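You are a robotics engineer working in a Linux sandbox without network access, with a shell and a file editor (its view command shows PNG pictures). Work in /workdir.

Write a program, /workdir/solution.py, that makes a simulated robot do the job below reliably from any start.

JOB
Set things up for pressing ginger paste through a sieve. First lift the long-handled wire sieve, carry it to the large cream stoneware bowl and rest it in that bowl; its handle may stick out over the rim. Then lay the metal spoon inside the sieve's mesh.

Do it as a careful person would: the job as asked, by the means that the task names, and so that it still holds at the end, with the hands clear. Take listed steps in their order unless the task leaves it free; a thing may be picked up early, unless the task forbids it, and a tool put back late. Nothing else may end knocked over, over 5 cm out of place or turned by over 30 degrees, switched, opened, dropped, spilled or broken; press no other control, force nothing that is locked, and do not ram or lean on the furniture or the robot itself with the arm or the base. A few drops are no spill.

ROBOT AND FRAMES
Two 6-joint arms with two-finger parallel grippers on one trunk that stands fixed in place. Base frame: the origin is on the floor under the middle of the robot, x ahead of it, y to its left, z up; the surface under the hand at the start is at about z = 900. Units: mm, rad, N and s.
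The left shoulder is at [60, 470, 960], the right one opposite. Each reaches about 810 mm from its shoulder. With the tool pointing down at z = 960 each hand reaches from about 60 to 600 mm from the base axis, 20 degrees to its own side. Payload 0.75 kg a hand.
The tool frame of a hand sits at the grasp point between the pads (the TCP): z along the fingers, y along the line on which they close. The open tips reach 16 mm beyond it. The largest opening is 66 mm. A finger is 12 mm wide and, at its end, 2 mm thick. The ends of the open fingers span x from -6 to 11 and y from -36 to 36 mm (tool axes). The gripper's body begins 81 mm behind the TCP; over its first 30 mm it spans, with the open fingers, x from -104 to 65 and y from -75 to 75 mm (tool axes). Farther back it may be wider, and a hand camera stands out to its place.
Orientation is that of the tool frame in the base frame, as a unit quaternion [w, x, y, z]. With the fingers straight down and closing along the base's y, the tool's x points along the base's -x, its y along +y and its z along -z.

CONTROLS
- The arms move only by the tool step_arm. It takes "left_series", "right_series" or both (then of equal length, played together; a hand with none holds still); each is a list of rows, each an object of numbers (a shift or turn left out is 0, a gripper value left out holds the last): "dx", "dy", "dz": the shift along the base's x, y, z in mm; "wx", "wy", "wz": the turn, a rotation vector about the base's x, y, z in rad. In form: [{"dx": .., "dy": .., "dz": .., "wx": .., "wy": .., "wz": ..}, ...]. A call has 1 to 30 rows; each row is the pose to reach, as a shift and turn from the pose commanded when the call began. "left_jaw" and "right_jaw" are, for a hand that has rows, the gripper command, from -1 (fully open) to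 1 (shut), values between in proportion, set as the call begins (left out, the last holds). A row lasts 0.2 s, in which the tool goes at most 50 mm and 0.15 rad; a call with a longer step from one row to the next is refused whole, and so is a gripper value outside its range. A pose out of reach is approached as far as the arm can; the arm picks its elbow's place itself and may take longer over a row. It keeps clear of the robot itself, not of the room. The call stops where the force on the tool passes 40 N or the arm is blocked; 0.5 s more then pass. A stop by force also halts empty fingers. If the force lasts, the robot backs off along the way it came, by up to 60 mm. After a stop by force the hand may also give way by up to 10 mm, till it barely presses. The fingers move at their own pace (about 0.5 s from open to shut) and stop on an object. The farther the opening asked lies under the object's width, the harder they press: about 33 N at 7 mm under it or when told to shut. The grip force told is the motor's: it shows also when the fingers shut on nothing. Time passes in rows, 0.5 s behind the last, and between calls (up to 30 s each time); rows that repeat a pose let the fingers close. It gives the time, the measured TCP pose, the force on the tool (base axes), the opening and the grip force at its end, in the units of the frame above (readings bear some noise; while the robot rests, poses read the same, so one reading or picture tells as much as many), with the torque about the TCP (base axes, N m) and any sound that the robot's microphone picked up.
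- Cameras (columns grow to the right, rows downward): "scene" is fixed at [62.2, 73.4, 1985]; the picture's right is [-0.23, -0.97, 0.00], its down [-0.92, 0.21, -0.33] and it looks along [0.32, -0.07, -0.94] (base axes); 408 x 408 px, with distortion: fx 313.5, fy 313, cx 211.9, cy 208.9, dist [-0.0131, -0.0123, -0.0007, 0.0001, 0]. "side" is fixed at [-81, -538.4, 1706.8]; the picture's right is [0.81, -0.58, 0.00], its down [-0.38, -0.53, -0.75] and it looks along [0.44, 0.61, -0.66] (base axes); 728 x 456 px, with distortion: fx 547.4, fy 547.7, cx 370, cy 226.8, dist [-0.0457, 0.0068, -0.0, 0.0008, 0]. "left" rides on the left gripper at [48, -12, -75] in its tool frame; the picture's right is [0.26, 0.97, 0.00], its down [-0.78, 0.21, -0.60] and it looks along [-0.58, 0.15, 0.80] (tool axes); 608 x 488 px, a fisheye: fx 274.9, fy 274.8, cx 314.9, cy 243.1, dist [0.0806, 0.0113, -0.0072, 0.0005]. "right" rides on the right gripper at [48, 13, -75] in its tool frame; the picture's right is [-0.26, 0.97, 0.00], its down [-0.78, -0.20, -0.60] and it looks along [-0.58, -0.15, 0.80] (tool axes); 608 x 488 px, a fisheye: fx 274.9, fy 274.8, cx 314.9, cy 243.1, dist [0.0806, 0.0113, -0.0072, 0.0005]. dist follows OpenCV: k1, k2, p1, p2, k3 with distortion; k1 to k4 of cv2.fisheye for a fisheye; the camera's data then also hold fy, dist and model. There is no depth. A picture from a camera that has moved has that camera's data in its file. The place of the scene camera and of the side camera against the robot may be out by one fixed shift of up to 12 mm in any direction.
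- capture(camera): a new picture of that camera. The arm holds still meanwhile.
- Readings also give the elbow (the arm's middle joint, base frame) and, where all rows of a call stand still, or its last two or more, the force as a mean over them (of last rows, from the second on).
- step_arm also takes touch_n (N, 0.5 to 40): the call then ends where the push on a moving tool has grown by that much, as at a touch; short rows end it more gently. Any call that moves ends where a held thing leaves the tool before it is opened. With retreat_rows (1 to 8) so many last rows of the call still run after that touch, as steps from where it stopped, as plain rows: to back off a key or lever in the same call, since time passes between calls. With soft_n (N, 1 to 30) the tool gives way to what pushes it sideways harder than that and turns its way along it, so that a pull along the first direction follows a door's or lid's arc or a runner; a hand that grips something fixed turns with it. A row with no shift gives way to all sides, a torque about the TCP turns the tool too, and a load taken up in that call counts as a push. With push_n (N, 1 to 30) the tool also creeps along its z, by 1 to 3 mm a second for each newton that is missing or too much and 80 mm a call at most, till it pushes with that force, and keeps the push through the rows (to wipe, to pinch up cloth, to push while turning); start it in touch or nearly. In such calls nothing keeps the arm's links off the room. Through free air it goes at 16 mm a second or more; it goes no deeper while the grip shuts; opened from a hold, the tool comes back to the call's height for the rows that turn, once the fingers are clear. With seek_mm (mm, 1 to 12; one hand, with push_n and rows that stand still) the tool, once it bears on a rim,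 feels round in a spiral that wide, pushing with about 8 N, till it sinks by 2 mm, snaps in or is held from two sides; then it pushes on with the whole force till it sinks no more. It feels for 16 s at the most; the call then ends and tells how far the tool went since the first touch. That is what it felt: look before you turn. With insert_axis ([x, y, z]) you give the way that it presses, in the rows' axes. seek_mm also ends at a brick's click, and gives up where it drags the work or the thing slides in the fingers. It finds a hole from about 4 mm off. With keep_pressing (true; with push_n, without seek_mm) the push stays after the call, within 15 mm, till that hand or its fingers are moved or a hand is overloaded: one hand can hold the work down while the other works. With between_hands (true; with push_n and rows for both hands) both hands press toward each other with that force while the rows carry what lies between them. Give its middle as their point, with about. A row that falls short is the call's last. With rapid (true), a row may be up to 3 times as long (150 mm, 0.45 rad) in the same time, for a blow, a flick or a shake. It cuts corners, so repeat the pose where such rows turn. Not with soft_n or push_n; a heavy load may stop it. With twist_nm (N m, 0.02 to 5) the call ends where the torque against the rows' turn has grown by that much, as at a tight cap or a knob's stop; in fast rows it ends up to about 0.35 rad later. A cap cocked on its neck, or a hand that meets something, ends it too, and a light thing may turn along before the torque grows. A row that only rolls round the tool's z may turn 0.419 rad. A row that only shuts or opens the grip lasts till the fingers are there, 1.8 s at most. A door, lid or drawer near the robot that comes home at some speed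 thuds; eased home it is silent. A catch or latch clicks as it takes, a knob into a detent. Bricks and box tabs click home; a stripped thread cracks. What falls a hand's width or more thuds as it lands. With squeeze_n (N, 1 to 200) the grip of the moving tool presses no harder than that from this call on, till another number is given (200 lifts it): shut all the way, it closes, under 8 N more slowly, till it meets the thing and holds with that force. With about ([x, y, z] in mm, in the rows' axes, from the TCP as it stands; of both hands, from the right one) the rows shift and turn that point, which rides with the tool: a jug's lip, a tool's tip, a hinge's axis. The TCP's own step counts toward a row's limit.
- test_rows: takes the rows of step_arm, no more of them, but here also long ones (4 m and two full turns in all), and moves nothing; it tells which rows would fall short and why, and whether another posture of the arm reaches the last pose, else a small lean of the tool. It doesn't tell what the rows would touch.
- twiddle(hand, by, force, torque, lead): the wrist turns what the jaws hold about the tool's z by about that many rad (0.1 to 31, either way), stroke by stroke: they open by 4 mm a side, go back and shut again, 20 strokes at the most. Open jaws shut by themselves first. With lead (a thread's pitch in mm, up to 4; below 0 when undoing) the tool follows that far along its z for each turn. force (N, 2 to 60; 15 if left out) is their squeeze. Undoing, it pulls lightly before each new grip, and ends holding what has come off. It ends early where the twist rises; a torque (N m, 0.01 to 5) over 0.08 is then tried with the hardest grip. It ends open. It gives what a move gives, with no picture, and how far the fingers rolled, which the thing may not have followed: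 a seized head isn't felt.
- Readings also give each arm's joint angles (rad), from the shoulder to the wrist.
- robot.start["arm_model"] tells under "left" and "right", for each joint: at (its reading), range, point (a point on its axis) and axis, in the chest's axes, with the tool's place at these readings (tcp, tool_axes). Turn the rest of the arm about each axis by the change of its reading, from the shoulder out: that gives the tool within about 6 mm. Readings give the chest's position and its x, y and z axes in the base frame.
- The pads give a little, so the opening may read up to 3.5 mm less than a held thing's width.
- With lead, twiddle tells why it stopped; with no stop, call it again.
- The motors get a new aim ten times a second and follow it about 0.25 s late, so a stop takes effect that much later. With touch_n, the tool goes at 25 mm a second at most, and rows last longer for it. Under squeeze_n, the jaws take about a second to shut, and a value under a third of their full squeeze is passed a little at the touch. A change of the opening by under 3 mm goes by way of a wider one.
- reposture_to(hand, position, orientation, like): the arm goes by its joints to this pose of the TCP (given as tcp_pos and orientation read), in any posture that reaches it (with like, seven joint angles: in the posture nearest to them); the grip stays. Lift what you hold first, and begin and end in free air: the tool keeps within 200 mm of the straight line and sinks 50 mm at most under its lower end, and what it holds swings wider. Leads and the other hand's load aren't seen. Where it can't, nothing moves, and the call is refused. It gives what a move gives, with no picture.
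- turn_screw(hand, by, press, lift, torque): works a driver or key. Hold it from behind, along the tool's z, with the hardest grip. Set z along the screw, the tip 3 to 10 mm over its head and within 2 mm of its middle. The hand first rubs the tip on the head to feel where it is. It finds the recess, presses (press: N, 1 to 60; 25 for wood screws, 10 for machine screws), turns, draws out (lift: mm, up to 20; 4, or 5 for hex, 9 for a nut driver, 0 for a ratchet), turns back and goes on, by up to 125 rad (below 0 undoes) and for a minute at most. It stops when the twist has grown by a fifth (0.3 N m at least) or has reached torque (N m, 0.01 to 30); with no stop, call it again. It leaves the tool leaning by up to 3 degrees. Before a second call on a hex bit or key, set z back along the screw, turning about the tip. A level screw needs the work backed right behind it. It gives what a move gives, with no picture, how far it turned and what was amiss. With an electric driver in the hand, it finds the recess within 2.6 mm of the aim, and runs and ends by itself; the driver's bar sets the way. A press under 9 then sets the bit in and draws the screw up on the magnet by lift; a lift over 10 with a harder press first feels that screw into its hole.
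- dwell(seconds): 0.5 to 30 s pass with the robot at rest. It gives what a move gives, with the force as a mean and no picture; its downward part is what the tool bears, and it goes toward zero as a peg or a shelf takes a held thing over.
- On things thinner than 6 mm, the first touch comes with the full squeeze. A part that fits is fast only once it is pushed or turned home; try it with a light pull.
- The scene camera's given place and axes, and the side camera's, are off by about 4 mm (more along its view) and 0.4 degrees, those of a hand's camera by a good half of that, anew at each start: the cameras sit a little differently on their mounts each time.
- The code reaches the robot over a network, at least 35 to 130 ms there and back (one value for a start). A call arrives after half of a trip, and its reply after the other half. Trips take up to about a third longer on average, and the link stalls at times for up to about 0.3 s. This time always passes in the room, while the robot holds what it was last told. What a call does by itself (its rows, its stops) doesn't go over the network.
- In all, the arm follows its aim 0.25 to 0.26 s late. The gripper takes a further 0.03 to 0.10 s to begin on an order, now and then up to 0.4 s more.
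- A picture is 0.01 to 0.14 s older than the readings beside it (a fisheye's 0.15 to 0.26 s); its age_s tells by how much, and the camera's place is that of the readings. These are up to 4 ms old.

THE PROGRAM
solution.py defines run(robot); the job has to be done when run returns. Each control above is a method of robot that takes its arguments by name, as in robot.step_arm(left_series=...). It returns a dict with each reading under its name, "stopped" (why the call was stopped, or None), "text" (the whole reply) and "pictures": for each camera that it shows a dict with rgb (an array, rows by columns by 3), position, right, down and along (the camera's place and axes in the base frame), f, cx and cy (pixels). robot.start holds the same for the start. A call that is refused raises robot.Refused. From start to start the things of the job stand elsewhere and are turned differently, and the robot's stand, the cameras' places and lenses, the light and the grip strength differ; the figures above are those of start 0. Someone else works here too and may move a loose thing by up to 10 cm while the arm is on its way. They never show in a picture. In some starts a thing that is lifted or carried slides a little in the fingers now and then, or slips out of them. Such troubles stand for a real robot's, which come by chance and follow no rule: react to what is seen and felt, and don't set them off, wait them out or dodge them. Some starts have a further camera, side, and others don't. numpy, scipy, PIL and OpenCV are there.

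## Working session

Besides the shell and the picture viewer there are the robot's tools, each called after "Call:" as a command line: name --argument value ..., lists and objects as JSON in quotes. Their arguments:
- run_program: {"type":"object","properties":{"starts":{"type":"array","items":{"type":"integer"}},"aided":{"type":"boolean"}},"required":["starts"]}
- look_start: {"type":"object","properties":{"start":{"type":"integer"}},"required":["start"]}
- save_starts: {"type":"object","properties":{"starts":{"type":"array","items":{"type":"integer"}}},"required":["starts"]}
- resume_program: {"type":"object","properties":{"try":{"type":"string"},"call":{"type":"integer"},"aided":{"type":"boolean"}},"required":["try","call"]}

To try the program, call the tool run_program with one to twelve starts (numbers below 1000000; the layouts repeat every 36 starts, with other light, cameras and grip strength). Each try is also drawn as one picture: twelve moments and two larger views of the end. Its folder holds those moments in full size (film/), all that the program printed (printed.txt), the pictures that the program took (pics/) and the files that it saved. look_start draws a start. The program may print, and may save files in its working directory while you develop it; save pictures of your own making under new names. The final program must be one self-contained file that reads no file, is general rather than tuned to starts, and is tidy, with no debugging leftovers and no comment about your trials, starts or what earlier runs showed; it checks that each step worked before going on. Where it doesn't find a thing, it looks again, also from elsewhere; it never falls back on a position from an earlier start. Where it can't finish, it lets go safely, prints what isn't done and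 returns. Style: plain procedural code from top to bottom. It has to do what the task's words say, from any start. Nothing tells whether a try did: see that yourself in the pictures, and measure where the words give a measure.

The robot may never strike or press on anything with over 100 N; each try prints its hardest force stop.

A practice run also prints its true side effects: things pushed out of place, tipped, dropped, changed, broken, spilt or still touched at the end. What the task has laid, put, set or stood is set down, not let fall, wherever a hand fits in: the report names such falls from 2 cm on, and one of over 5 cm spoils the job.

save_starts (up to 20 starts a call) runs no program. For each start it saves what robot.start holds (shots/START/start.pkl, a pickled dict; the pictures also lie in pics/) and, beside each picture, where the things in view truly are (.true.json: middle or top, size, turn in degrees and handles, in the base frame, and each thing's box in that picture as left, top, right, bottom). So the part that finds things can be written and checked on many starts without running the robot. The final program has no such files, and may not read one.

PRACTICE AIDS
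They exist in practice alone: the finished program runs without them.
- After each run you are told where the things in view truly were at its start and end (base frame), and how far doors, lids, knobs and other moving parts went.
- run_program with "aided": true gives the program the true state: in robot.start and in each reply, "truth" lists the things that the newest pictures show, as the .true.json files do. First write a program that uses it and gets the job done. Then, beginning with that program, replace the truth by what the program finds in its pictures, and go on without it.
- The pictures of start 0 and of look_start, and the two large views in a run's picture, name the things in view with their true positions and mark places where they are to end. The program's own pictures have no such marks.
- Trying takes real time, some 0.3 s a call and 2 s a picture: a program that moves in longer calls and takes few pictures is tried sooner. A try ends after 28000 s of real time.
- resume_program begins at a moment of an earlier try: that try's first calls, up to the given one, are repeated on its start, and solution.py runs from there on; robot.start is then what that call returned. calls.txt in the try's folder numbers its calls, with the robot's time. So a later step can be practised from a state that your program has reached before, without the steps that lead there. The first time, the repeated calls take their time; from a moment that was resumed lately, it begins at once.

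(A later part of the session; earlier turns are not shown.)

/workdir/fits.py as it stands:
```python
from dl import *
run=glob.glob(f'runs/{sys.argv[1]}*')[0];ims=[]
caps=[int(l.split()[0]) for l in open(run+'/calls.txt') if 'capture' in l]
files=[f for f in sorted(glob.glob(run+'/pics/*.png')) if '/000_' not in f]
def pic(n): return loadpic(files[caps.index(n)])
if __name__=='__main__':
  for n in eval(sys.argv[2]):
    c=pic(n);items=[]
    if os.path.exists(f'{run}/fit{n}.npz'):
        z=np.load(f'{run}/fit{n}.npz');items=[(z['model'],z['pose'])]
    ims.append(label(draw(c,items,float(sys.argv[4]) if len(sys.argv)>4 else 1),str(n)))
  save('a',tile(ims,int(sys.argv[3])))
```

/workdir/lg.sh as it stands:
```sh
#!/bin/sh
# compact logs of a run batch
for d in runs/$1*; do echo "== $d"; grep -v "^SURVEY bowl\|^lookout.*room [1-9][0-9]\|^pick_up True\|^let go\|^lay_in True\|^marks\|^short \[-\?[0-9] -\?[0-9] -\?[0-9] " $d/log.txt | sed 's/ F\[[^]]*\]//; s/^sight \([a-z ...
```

```bash
cd /workdir; (./lg.sh 048; ./lg.sh 049) | grep -v "^short\|^rest\|^shut"
```

```text
== runs/048_start1017
SURVEY spoon 0.25 [-10 36 4 -0]
PLAN sieve cost 4.5 right [14 -81 -14 -165 14 -19] via [420 -204 980 -139 -6 0]
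  see sieve 0.42 err [3 9 -0 -1 -3 -2] pic 9
  see sieve 0.32 err [1 6 -0 -1 -3 0] pic 13
sq200 in hand [8 -78 -17 -175 16 -15] sieve [985 -83 -5 4] t73 r [330 -241 961 103 20 -20] w3.2 g24
route room 5 top 1153
touch True t93 r [359 -155 951 57 21 -21] w3.2 g24 dz -14
SURVEY spoon 0.26 [11 37 3 -0]
PLAN sieve cost 0.9 right [116 0 -7 180 22 0] via None
  see bowl 0.56 err [-3 6 -0 -2 -1 3] pic 45
  see sieve 0.49 err [10 8 0 -2 -4 -4] pic 48
  see sieve 0.45 err [17 10 0 -2 -5 -3] pic 53
light t145 r [371 -281 959 50 28 -1] w20.8 g11
light t152 r [369 -284 964 49 28 -0] w22.1 g12
sq200 in hand [102 -0 -6 172 45 8] sieve [996 -128 17 5] t157 r [369 -285 1020 49 28 -0] w21.9 g24
follow False 0.66 | 0.62 held [105 -3 -10 179 43 1] pic 70
touch True t178 r [284 8 1035 10 15 -0] w22.1 g10 dz -3
SURVEY spoon 0.25 [8 38 2 -0]
PLAN spoon cost 2.4 left [0 0 16 180 8 -14] via None
  see sieve 0.35 err [10 -9 1 3 -1 -6] pic 94
  see spoon 0.19 err [-1 19 0 7 -1 -0] pic 97
SURVEY spoon 0.25 [-10 36 4 -0]
PLAN spoon cost 4.1 left [10 0 16 180 0 -14] via None
  see sieve 0.51 err [3 -13 2 3 -6 -6] pic 110
  see spoon 0.18 err [-38 16 -2 0 1 4] pic 115
SURVEY spoon 0.26 [-10 37 4 -0] | spoon 0.20 | spoon 0.47 [13 11 -1 -0]
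PLAN spoon cost 3.5 right [20 0 16 190 16 0] via None
  see sieve 0.45 err [-1 8 -2 -3 -2 -8] pic 133
  see spoon 0.54 err [1 5 0 -1 -1 -1] pic 136
  see spoon 0.49 err [2 2 0 -2 1 -1] pic 140
touch True t310 r [574 -160 920 8 17 0] w41.0 g0 dz 4
follow False 0.75 | 0.62 held [12 -2 22 177 16 6] pic 155
touch True t335 r [371 27 998 57 18 -0] w3.8 g24 dz 4
in mesh 0.43 sieve 0.38 pic 171
END sieve [380 15 997 -173 17 -3] spoon [410 48 956 -119 -29 28] bowl [399 21]
== runs/049_start1043
SURVEY spoon 0.69 [-4 16 -5 -0]
PLAN sieve cost 485166007.0 right [116 0 -7 180 16 0] via None
SURVEY spoon 0.67 [-4 16 -5 -0]
PLAN sieve cost 6.2 left [-63 -53 -14 140 28 -21] via [459 -38 980 -176 -6 0]
  see sieve 0.55 err [-1 -3 0 4 -2 5] pic 13
  see sieve 0.37 err [86 -8 8 48 -19 9] pic 19
SURVEY spoon 0.67 [-4 16 -4 -0]
PLAN sieve cost 485166011.7 right [116 0 -7 180 16 0] via None
SURVEY spoon 0.69 [-4 16 -5 -0]
PLAN sieve cost 6.6 right [63 -53 -14 -125 14 -19] via [464 -30 980 -176 -6 0]
  see sieve 0.41 err [-3 -6 0 2 4 5] pic 35
  see sieve 0.38 err [-6 1 0 3 2 6] pic 39
sq200 in hand [65 -54 -17 -121 13 -17] sieve [981 -93 -8 2] t131 r [418 -109 954 149 16 -25] w2.4 g20
route room 3 top 1167
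touch True t150 r [395 16 971 61 18 -24] w3.0 g20 dz 12
SURVEY spoon 0.67 [-3 10 1 -0]
PLAN sieve cost 485165270.6 left [116 0 -7 180 37 0] via None
SURVEY spoon 0.70 [-3 10 1 -0]
PLAN sieve cost 485165275.2 left [116 0 -7 180 37 0] via None
SURVEY spoon 0.67 [-3 10 1 -0]
PLAN sieve cost 485165267.3 left [116 0 -7 180 37 0] via None
SURVEY spoon 0.66 [-3 11 -0 -0]
PLAN sieve cost 485165276.6 left [116 0 -7 180 37 0] via None
SURVEY spoon 0.62 [-9 10 -1 -0]
PLAN sieve cost 485165273.8 left [116 0 -7 180 37 0] via None
SURVEY spoon 0.69 [-3 10 1 -0]
PLAN sieve cost 485165273.5 left [116 0 -7 180 37 0] via None
SURVEY spoon 0.66 [-4 14 -3 -0]
PLAN sieve cost 485165264.9 left [116 0 -7 180 37 0] via None
SURVEY spoon 0.61 [-8 11 -1 -0]
PLAN sieve cost 485165275.4 left [116 0 -7 180 37 0] via None
SURVEY spoon 0.67 [-3 11 -0 -0]
PLAN sieve cost 485165278.6 left [116 0 -7 180 37 0] via None
SURVEY spoon 0.68 [-3 11 -0 -0]
PLAN sieve cost 485165262.5 left [116 0 -7 180 37 0] via None
SURVEY spoon 0.68 [-3 11 -0 -0]
PLAN sieve cost 3.6 left [63 -53 -14 50 -0 18] via [452 -38 980 -179 -6 0]
  see sieve 0.49 err [4 -2 -3 -1 3 2] pic 153
  see sieve 0.34 err [2 3 -3 -2 2 -0] pic 157
sq200 in hand [59 -56 -6 47 10 10] sieve [989 180 -34 -6] t364 l [368 15 956 -130 -17 32] w3.8 g20
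touch True t380 l [379 37 968 -129 -4 23] w2.8 g20 dz 8
SURVEY spoon 0.78 [-3 11 -1 -0]
PLAN sieve cost 1.2 left [116 0 -7 180 25 0] via None
  see bowl 0.46 err [-2 1 11 -2 -1 0] pic 202
  see sieve 0.31 err [11 0 -4 2 6 5] pic 205
  see sieve 0.32 err [11 -4 -4 0 3 -3] pic 211
light t456 l [312 -26 939 -2 46 6] w25.6 g11
light t463 l [318 -25 931 -3 46 7] w25.8 g11
light t469 l [323 -25 925 -2 46 6] w23.2 g12
sq200 in hand [105 -0 -5 -178 41 -4] sieve [983 -177 -5 -7] t475 l [324 -26 969 -2 46 6] w22.8 g20
follow False 0.78 | 0.77 held [106 -1 -5 -175 43 -8] pic 233
touch True t504 l [353 346 1034 -55 19 1] w23.0 g8 dz -9
SURVEY spoon 0.69 [-8 10 -0 -0]
PLAN spoon cost 1.7 left [0 0 16 -10 44 0] via None
  see sieve 0.27 err [2 2 3 2 -3 2] pic 259
  see spoon 0.41 err [9 -3 -1 1 2 -3] pic 262
  see spoon 0.32 err [-2 -2 1 -0 4 -0] pic 269
  see spoon 0.34 err [9 -3 -1 -0 3 -0] pic 275
touch True t564 l [591 15 918 -9 46 -2] w42.2 g1 dz 2
follow False 0.71 | 0.82 held [7 8 6 49 3 -93] pic 290
touch True t593 l [386 303 1003 -51 2 0] w1.6 g20 dz 6
in mesh 0.47 sieve 0.42 pic 309
END sieve [409 271 995 127 18 -1] spoon [390 308 977 -48 -53 52] bowl [418 253]
```

```bash
cd /workdir; grep "^SURVEY bowl" runs/049_start1043/log.txt | cut -c1-200 | sed -n '1,6p;14,18p'; grep -n "sight sieve\|lookout" runs/049_start1043/log.txt | cut -c1-140 | head -16; python fits.py 049_start1043 "[19,39,153,157,205,211]" 3 0.8
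```

```text
SURVEY bowl 1.65 [-3 10 0 0] | sieve_in_bowl 0.30 [-9 -46 81 22] | sieve 0.39 [-3 4 -0 -0] | rea 1.4[577 -178] | jar 0.4[697 -96] | bot 0.5[735 -27] | tub 0.8[468 -380] | pan 1.7[708 312]
SURVEY bowl 1.65 [-3 10 0 0] | sieve_in_bowl 0.31 [-9 -46 82 22] | sieve 0.40 [-3 4 -0 -0] | rea 1.4[577 -178] | jar 0.4[696 -94] | bot 0.5[735 -27] | tub 0.7[462 -383] | pan 1.6[710 305]
SURVEY bowl 1.66 [-3 10 0 0] | sieve_in_bowl 0.28 [-6 -45 81 22] | sieve 0.39 [-3 4 -0 -0] | rea 1.4[577 -179] | jar 0.5[698 -101] | bot 0.4[735 -29] | tub 0.8[464 -382] | pan 1.3[708 312]
SURVEY bowl 1.66 [-3 10 0 0] | sieve_in_bowl 0.31 [-9 -46 82 22] | sieve 0.39 [-3 4 -0 -0] | rea 1.4[575 -180] | jar 0.4[698 -96] | bot 0.4[735 -27] | tub 0.8[465 -381] | pan 1.3[708 312]
SURVEY bowl 1.66 [-3 10 0 0] | sieve_in_bowl 0.30 [49 -48 173 51] | sieve 0.15 | sieve 0.36 [7 -22 14 15] | rea 1.5[579 -184] | jar 0.4[696 -95] | bot 0.4[736 -27] | tub 0.8[459 -396] | pan 1.1[707 30
SURVEY bowl 1.66 [-3 10 0 0] | sieve_in_bowl 0.29 [50 -47 172 51] | sieve 0.15 | sieve 0.36 [6 -22 14 15] | rea 1.5[574 -184] | jar 0.4[698 -96] | bot 0.4[736 -26] | tub 0.8[460 -389] | pan 1.1[709 31
SURVEY bowl 1.66 [-3 10 0 0] | sieve_in_bowl 0.30 [49 -48 173 51] | sieve 0.16 | sieve 0.33 [14 -21 13 15] | rea 1.5[577 -179] | jar 0.4[698 -96] | bot 0.4[735 -27] | tub 0.8[471 -380] | pan 1.2[708 3
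SURVEY bowl 1.66 [-3 10 0 0] | sieve_in_bowl 0.30 [49 -49 173 51] | sieve 0.16 | sieve 0.34 [14 -22 13 15] | rea 1.5[575 -179] | jar 0.4[696 -94] | bot 0.4[736 -25] | tub 0.8[460 -396] | pan 1.2[709 3
SURVEY bowl 1.66 [-3 10 0 0] | sieve_in_bowl 0.30 [59 -71 170 53] | sieve 0.16 | sieve 0.26 [-5 -23 27 32] | sieve 0.13 | sieve 0.46 [23 -8 10 17] | rea 1.5[574 -179] | jar 0.4[698 -96] | bot 0.4[736 
SURVEY bowl 1.56 [-4 10 0 0] | sieve_in_bowl 0.60 [-5 12 -1 -2] | sieve 0.18 | rea 1.6[575 -176] | jar 0.4[694 -93] | bot 0.4[736 -27] | tub 0.8[463 -376] | pan 1.5[708 304]
SURVEY bowl 1.52 [-4 10 0 0] | sieve_in_bowl 0.55 [-9 16 -1 -2] | sieve 0.16 | rea 1.7[575 -177] | jar 0.5[693 -96] | bot 0.4[736 -26] | tub 0.8[462 -380] | pan 1.6[708 304]
7:lookout [354 -21 1063 8 42 -1] room 38
8:sight sieve 0.55 [473 -50 980 -86 -8 2] err [-1 -3 0 4 -2 5] pic 13
9:sight sieve 0.37 [560 -55 988 -43 -25 6] err [86 -8 8 48 -19 9] pic 19
16:lookout [460 -140 1073 127 24 -4] room 38
17:sight sieve 0.41 [471 -53 980 -89 -2 2] err [-3 -6 0 2 4 5] pic 35
18:sight sieve 0.38 [468 -46 980 -88 -5 3] err [-6 1 0 3 2 6] pic 39
58:lookout [378 8 1066 -97 24 -0] room 38
59:sight sieve 0.49 [420 -47 987 -183 -33 -5] err [4 -2 -3 -1 3 2] pic 153
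60:sight sieve 0.34 [418 -41 987 -183 -34 -7] err [2 3 -3 -2 2 -0] pic 157
73:lookout [394 292 1144 -55 12 0] room 38
76:lookout [308 -36 1063 -10 36 0] room 38
77:sight sieve 0.31 [416 -21 987 -177 -31 -0] err [11 0 -4 2 6 5] pic 205
78:sight sieve 0.32 [417 -25 987 -179 -35 -9] err [11 -4 -4 0 3 -3] pic 211
94:lookout [402 286 1115 -54 -0 0] room 38
95:sight sieve 0.27 [411 273 999 129 15 0] err [2 2 3 2 -3 2] pic 259
97:lookout [528 33 999 -10 36 0] room 38Traceback (most recent call last):
  File "/workdir/fits.py", line 8, in <module>
    c=pic(n);items=[]
  File "/workdir/fits.py", line 5, in pic
    def pic(n): return loadpic(files[caps.index(n)])
                                     ~~~~~~~~~~^^^
ValueError: 19 is not in list
```

View /workdir/v/a.png

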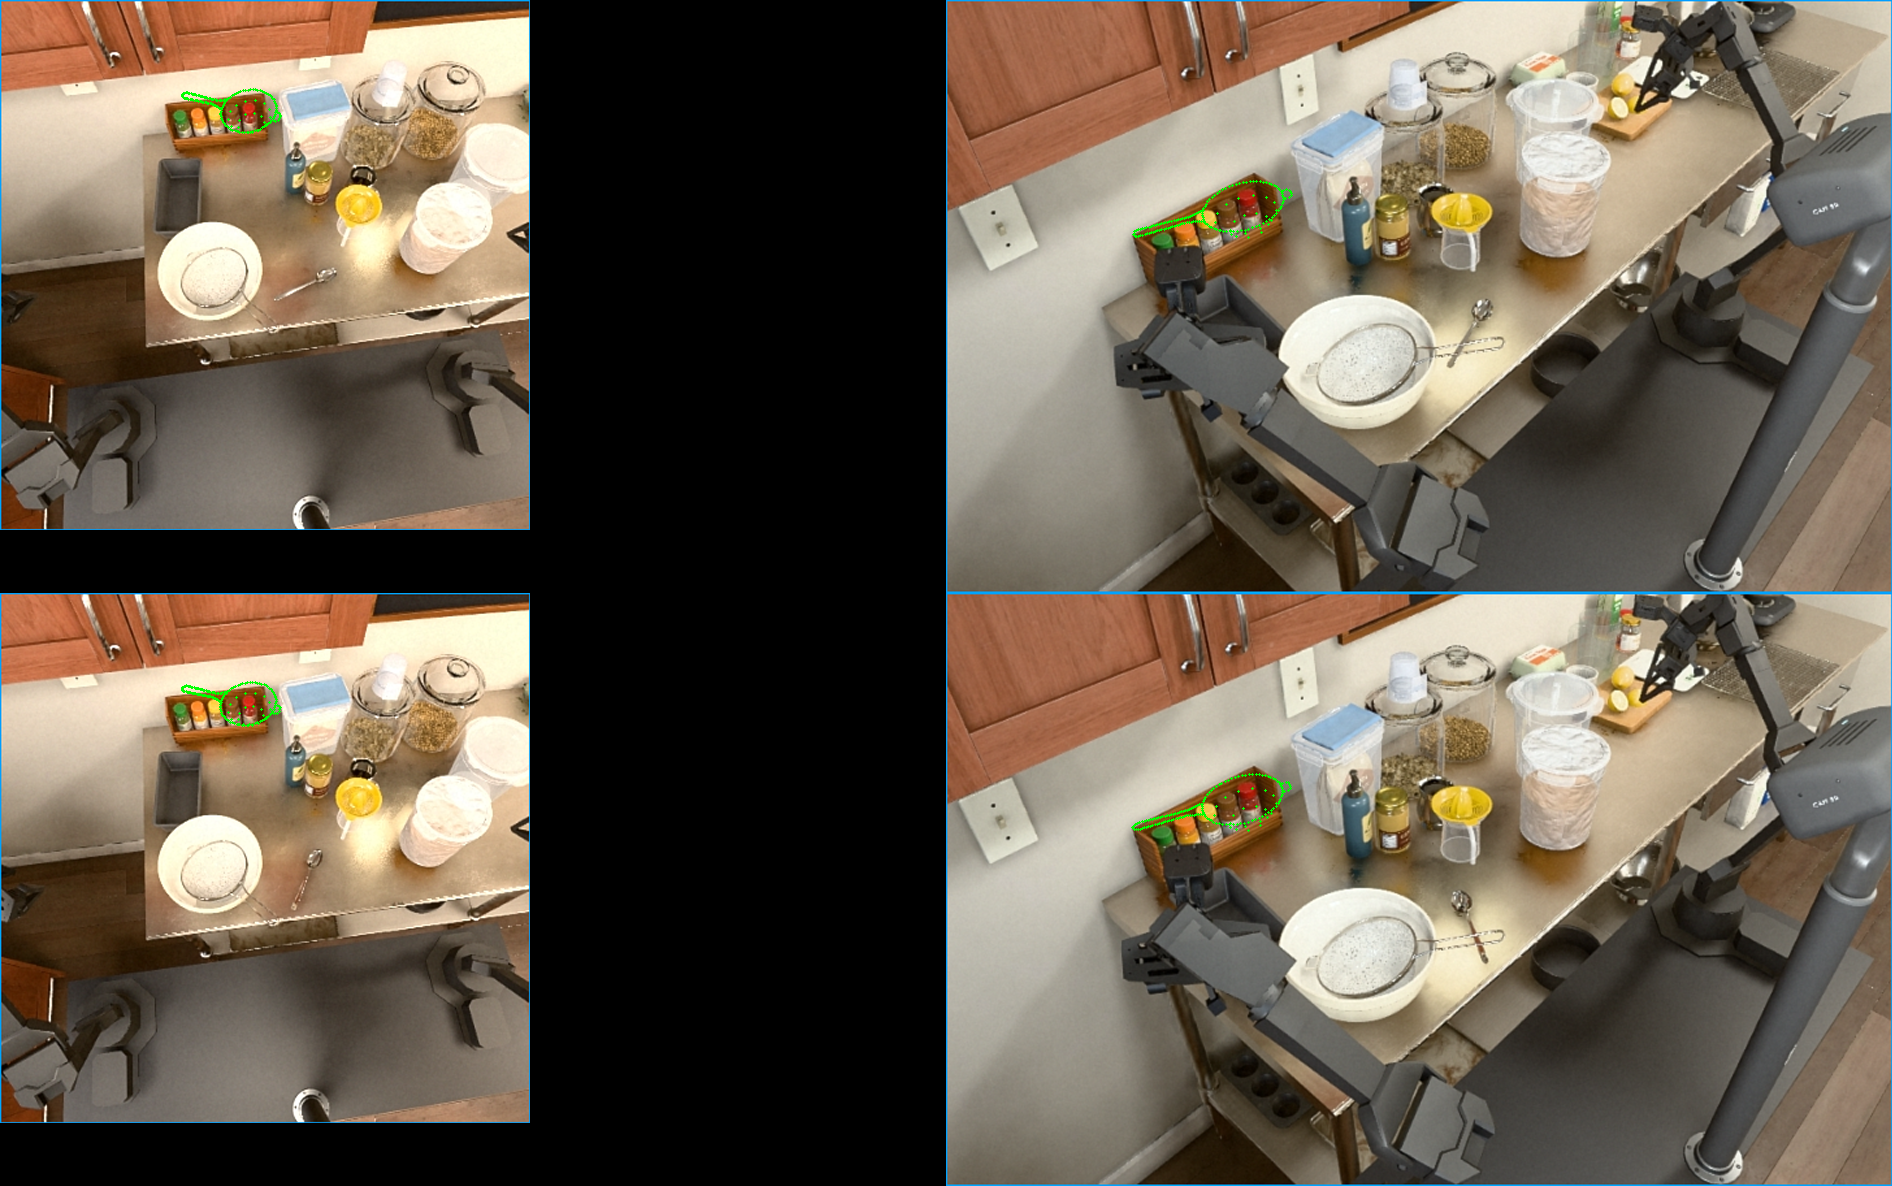

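```bash
cd /workdir && wc -l src/*.py solution.py
```

```text
    74 src/0_head.py
   146 src/1_vision.py
   163 src/1b_find.py
   319 src/2_plan.py
   103 src/3_move.py
   376 src/4_act.py
    89 src/debug.py
    41 src/probe1.py
    43 src/probe2.py
     8 src/probe3.py
    27 src/probe_lib.py
  1270 solution.py
  2659 total
```

```bash
cd /workdir && cat src/0_head.py src/1_vision.py
```

```text
"""Rest the wire sieve in the stoneware bowl, then lay the spoon in its mesh.

A pose is [x, y, z, yaw, pitch, roll] in mm and degrees; a positive pitch lifts the +x end.
The frame of a hand sits at the TCP, with z back along the fingers and its camera on the -x side.
"""
from collections import Counter

import cv2
import numpy as np
from scipy.spatial import cKDTree
from scipy.spatial.transform import Rotation as Rot

COUNTER = 900.0
HANDS = ("right", "left")
SHOULDER = {"right": np.array([60.0, -470.0, 960.0]), "left": np.array([60.0, 470.0, 960.0])}
UPPER_ARM, FOREARM, WRIST = 305.9, 299.9, 199.7
# From shoulder to wrist; beyond the easy stretch, joint friction can pass for a push.
EASY_STRETCH, STRETCH, FULL_STRETCH = 572.0, 586.0, 599.0
PARK = {"right": np.array([300, -470, 1260, 25, 28, 0.0]), "left": np.array([300, 470, 1260, -35, 28, 0.0])}
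EYE = np.array([-48, 0, 75, 0, 0, 0.0])
TARGET = {"sieve": "bowl", "spoon": "sieve"}
TOOL_DOWN = Rot.from_quat([0, 1, 0, 0])
RNG = np.random.default_rng(0)


# Poses and shapes

def turns(poses):
    return Rot.from_euler("ZYX", np.asarray(poses, float)[..., 3:] * [1, -1, 1], degrees=True)


def posed(place, turn):
    return np.concatenate([place, turn.as_euler("ZYX", degrees=True) * [1, -1, 1]], -1)


def chain(outer, inner):
    """The pose inner, given in the frame outer, in the frame that outer is given in."""
    outer, inner = np.asarray(outer, float), np.asarray(inner, float)
    return posed(outer[..., :3] + turns(outer).apply(inner[..., :3]), turns(outer) * turns(inner))


def invert(pose):
    back = turns(pose).inv()
    return posed(-back.apply(np.asarray(pose, float)[..., :3]), back)


def placed(poses, points):
    """Points of a shape at each of the poses."""
    return points[:, :3] @ turns(poses).as_matrix().swapaxes(-1, -2) + np.asarray(poses)[..., None, :3]


def wrap(degrees):
    return (degrees + 180) % 360 - 180


def apart(a, b):
    return np.linalg.norm(np.asarray(a)[..., :2] - np.asarray(b)[..., :2], axis=-1)


def raised(pose, mm):
    return pose + np.array([0, 0, mm, 0, 0, 0])


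def grid(*ranges):
    return np.stack(np.meshgrid(*ranges, indexing="ij"), -1).reshape(-1, len(ranges)).astype(float)


def ring(rx, ry=None, x=0.0, z=0.0, count=72):
    a = np.linspace(0, 2 * np.pi, count + 1)
    return np.c_[x + rx * np.cos(a), (ry or rx) * np.sin(a), np.full(count + 1, z)]


def balls(points, radius):
    return np.c_[points, np.full(len(points), radius)]


# Seeing

def line(corners, step, weight=1.0):
    """Model rows (point, direction, edge weight, texture weight) along a polyline."""
    corners = np.asarray(corners, float)
    along = np.r_[0, np.cumsum(np.linalg.norm(np.diff(corners, axis=0), axis=1))]
    count = max(2, round(along[-1] / step))
    at = (np.arange(count) + 0.5) * along[-1] / count
    here, ahead = (np.stack([np.interp(s, along, c) for c in corners.T], 1) for s in (at, at + 0.5))
    return np.c_[here, 2 * (ahead - here), np.full(count, weight), np.zeros(count)]


def spots(points, weight):
    """Model rows for places that look busy (positive weight) or calm (negative weight)."""
    return np.c_[np.asarray(points, float), np.tile([1, 0, 0, 0, weight], (len(points), 1))]


def mirrored(half):
    half = np.array(half, float)
    return np.r_[half, half[-2::-1] * [1, -1, 1]]


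def shifted(model, pose):
    return np.c_[placed(pose, model), turns(pose).apply(model[:, 3:6]), model[:, 6:]]


def project(cam, points):
    """Pixel columns and rows of points in the base frame."""
    axes = np.array([cam["right"], cam["down"], cam["along"]], np.float32)
    local = (np.asarray(points, np.float32) - np.asarray(cam["position"], np.float32)) @ axes.T
    x, y, z = local[..., 0], local[..., 1], local[..., 2]
    k = [float(v) for v in cam["dist"]]
    if cam["model"] == "fisheye":
        r = np.hypot(x, y) + 1e-6
        t = np.minimum(np.arctan2(r, z), 1.7)
        s = t * t
        gain = t * (1 + s * (k[0] + s * (k[1] + s * (k[2] + s * k[3])))) / r
    else:
        z = np.maximum(z, 1.0)
        s = np.minimum((x * x + y * y) / (z * z), 1.5)
        gain = (1 + s * (k[0] + s * k[1])) / z
    return cam["f"] * x * gain + cam["cx"], cam["fy"] * y * gain + cam["cy"]


def past_fingers(cam, pose, width):
    """Mask of the part of a hand camera's picture that shows the room."""
    rows, columns = np.indices(cam["rgb"].shape[:2]) - np.array([cam["cy"], cam["cx"]])[:, None, None]
    mask = ((np.hypot(columns, rows) < 1.2 * cam["f"]) & (rows < 0.55 * cam["f"])).astype(np.uint8)
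    for side in (-1, 1):
        finger = np.r_[grid([-7, 7], [0, 3], [-17]), grid([-15, 10], [0, 24], [20]), grid([-30, 20], [0, 60], [60])]
        blot(cam, mask, placed(pose, (finger + [0, width / 2, 0]) * [1, side, 1]))
    return cv2.erode(mask, np.ones((11, 11)))


def blot(cam, image, points):
    """Blank the outline of the points in an image of that camera."""
    cv2.fillConvexPoly(image, cv2.convexHull(np.stack(project(cam, points), 1).astype(np.int32)), (0, 0, 0, 0))


def feature_field(rgb, mask):
    """Per pixel: two channels for the direction of a crisp edge, one for how busy it is, one for the mask."""
    rgb = cv2.GaussianBlur(rgb.astype(np.float32), (0, 0), 0.7)
    rgb = rgb - cv2.GaussianBlur(rgb, (0, 0), 2.5)
    gx = cv2.Sobel(rgb, cv2.CV_32F, 1, 0, scale=1 / 8)
    gy = cv2.Sobel(rgb, cv2.CV_32F, 0, 1, scale=1 / 8)
    xx, yy, xy = (gx * gx).mean(2), (gy * gy).mean(2), (gx * gy).mean(2)
    total = xx + yy + max(4.0, 9 * np.percentile((xx + yy)[mask > 0], 40))
    return (np.dstack([yy - xx, -2 * xy, xx + yy, total]) * (mask / total)[..., None]).astype(np.float32)


def tinted(view, low, high):
    """The view with a colour range (hue, saturation, value) in place of busyness."""
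    field = view["field"].copy()
    inside = cv2.inRange(cv2.cvtColor(view["rgb"], cv2.COLOR_RGB2HSV), low, high) > 0
    field[..., 2] = np.where(inside, 1, -0.5) * field[..., 3]
    return dict(view, field=field)


def thin_only(view):
    """The view with the borders between large light and dark areas turned into shapeless clutter."""
    pixels = view["f"] / np.linalg.norm(view["position"] - [500, 0, COUNTER])
    shade = np.log(cv2.medianBlur(view["rgb"], 2 * int(20 * pixels) + 1).mean(2) + 10)
    steep = pixels * np.hypot(*np.gradient(cv2.GaussianBlur(shade, (0, 0), 9 * pixels))) > 0.014
    return dict(view, field=np.where(steep[..., None], view["field"][..., 3:] * np.float32([0, 0, 1, 1]), view["field"]))


def without(views, points):
    views = [dict(view, field=view["field"].copy()) for view in views]
    for view in views:
        blot(view, view["field"], points)
    return views


def scores(views, model, poses, blur):
    """How well the model matches at each pose, summed over the views; blur is in mm."""
    total = np.zeros(len(poses))
    for view in views:
        sigma = blur * view["f"] / np.linalg.norm(view["position"] - placed(poses[len(poses) // 2], model).mean(0))
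        field = cv2.GaussianBlur(view["field"], (0, 0), max(0.6, sigma))
        for part in np.array_split(np.arange(len(poses)), 1 + len(poses) * len(model) // 200000):
            turn = turns(poses[part]).as_matrix().astype(np.float32).transpose(0, 2, 1)
            points = model[:, :3].astype(np.float32) @ turn + poses[part, None, :3].astype(np.float32)
            u, v = project(view, points)
            du, dv = project(view, points + model[:, 3:6].astype(np.float32) @ turn)
            du, dv = du - u, dv - v
            seen = cv2.remap(field, u, v, cv2.INTER_LINEAR)
            along = (seen[..., 0] * (du * du - dv * dv) + seen[..., 1] * 2 * du * dv) / (du * du + dv * dv + 1e-9)
            total[part] += view["weight"] * np.maximum(along @ model[:, 6] + seen[..., 2] @ model[:, 7], 0)
    return total / np.maximum(model[:, 6:], 0).sum()


def refine(views, model, pose, spread, blurs, trust=None):
    """The best matching pose near the given one, and its score; trust is a pose and its likely errors."""
    mean, spread = np.array(pose, float), np.array(spread, float)
    cov = np.diag(spread ** 2)
    for blur in blurs:
        cov = cov + np.diag((0.08 * blur * spread) ** 2)
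        for _ in range(6):
            poses = RNG.multivariate_normal(mean, cov, 250)
            value = scores(views, model, poses, blur)
            if trust is not None:
                value = value / max(value.max(), 0.01) - 0.01 * (((poses - trust[0]) / trust[1]) ** 2).sum(1)
            best = poses[np.argsort(-value)[:25]]
            cov = 0.3 * cov + 0.7 * (best - mean).T @ (best - mean) / len(best)
            mean = best.mean(0)
    return mean, scores(views, model, mean[None], blurs[-1])[0]


def peaks(views, model, poses, blur, count):
    """The best matching poses, some way apart."""
    found = []
    for pose in poses[np.argsort(-scores(views, model, poses, blur))[:3000]]:
        if len(found) < count and all(apart(pose, other) > 25 for other in found):
            found.append(pose)
    return found


def aligned(view, model):
    """The view of a hand's camera, turned so that it agrees with a model of known things in the base frame."""
    model = shifted(model, np.r_[-view["position"], 0, 0, 0])
    angles = np.arange(-7.5, 8, 1.5)
    start = peaks([view], model[::2], grid(*view["position"][:, None], angles, angles, angles), 4, 1)[0]
    back = turns(refine([view], model, start, [0, 0, 0, 1, 1, 1], (3, 2))[0]).inv()
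    return dict(view, **{axis: back.apply(view[axis]) for axis in ("right", "down", "along")})
```

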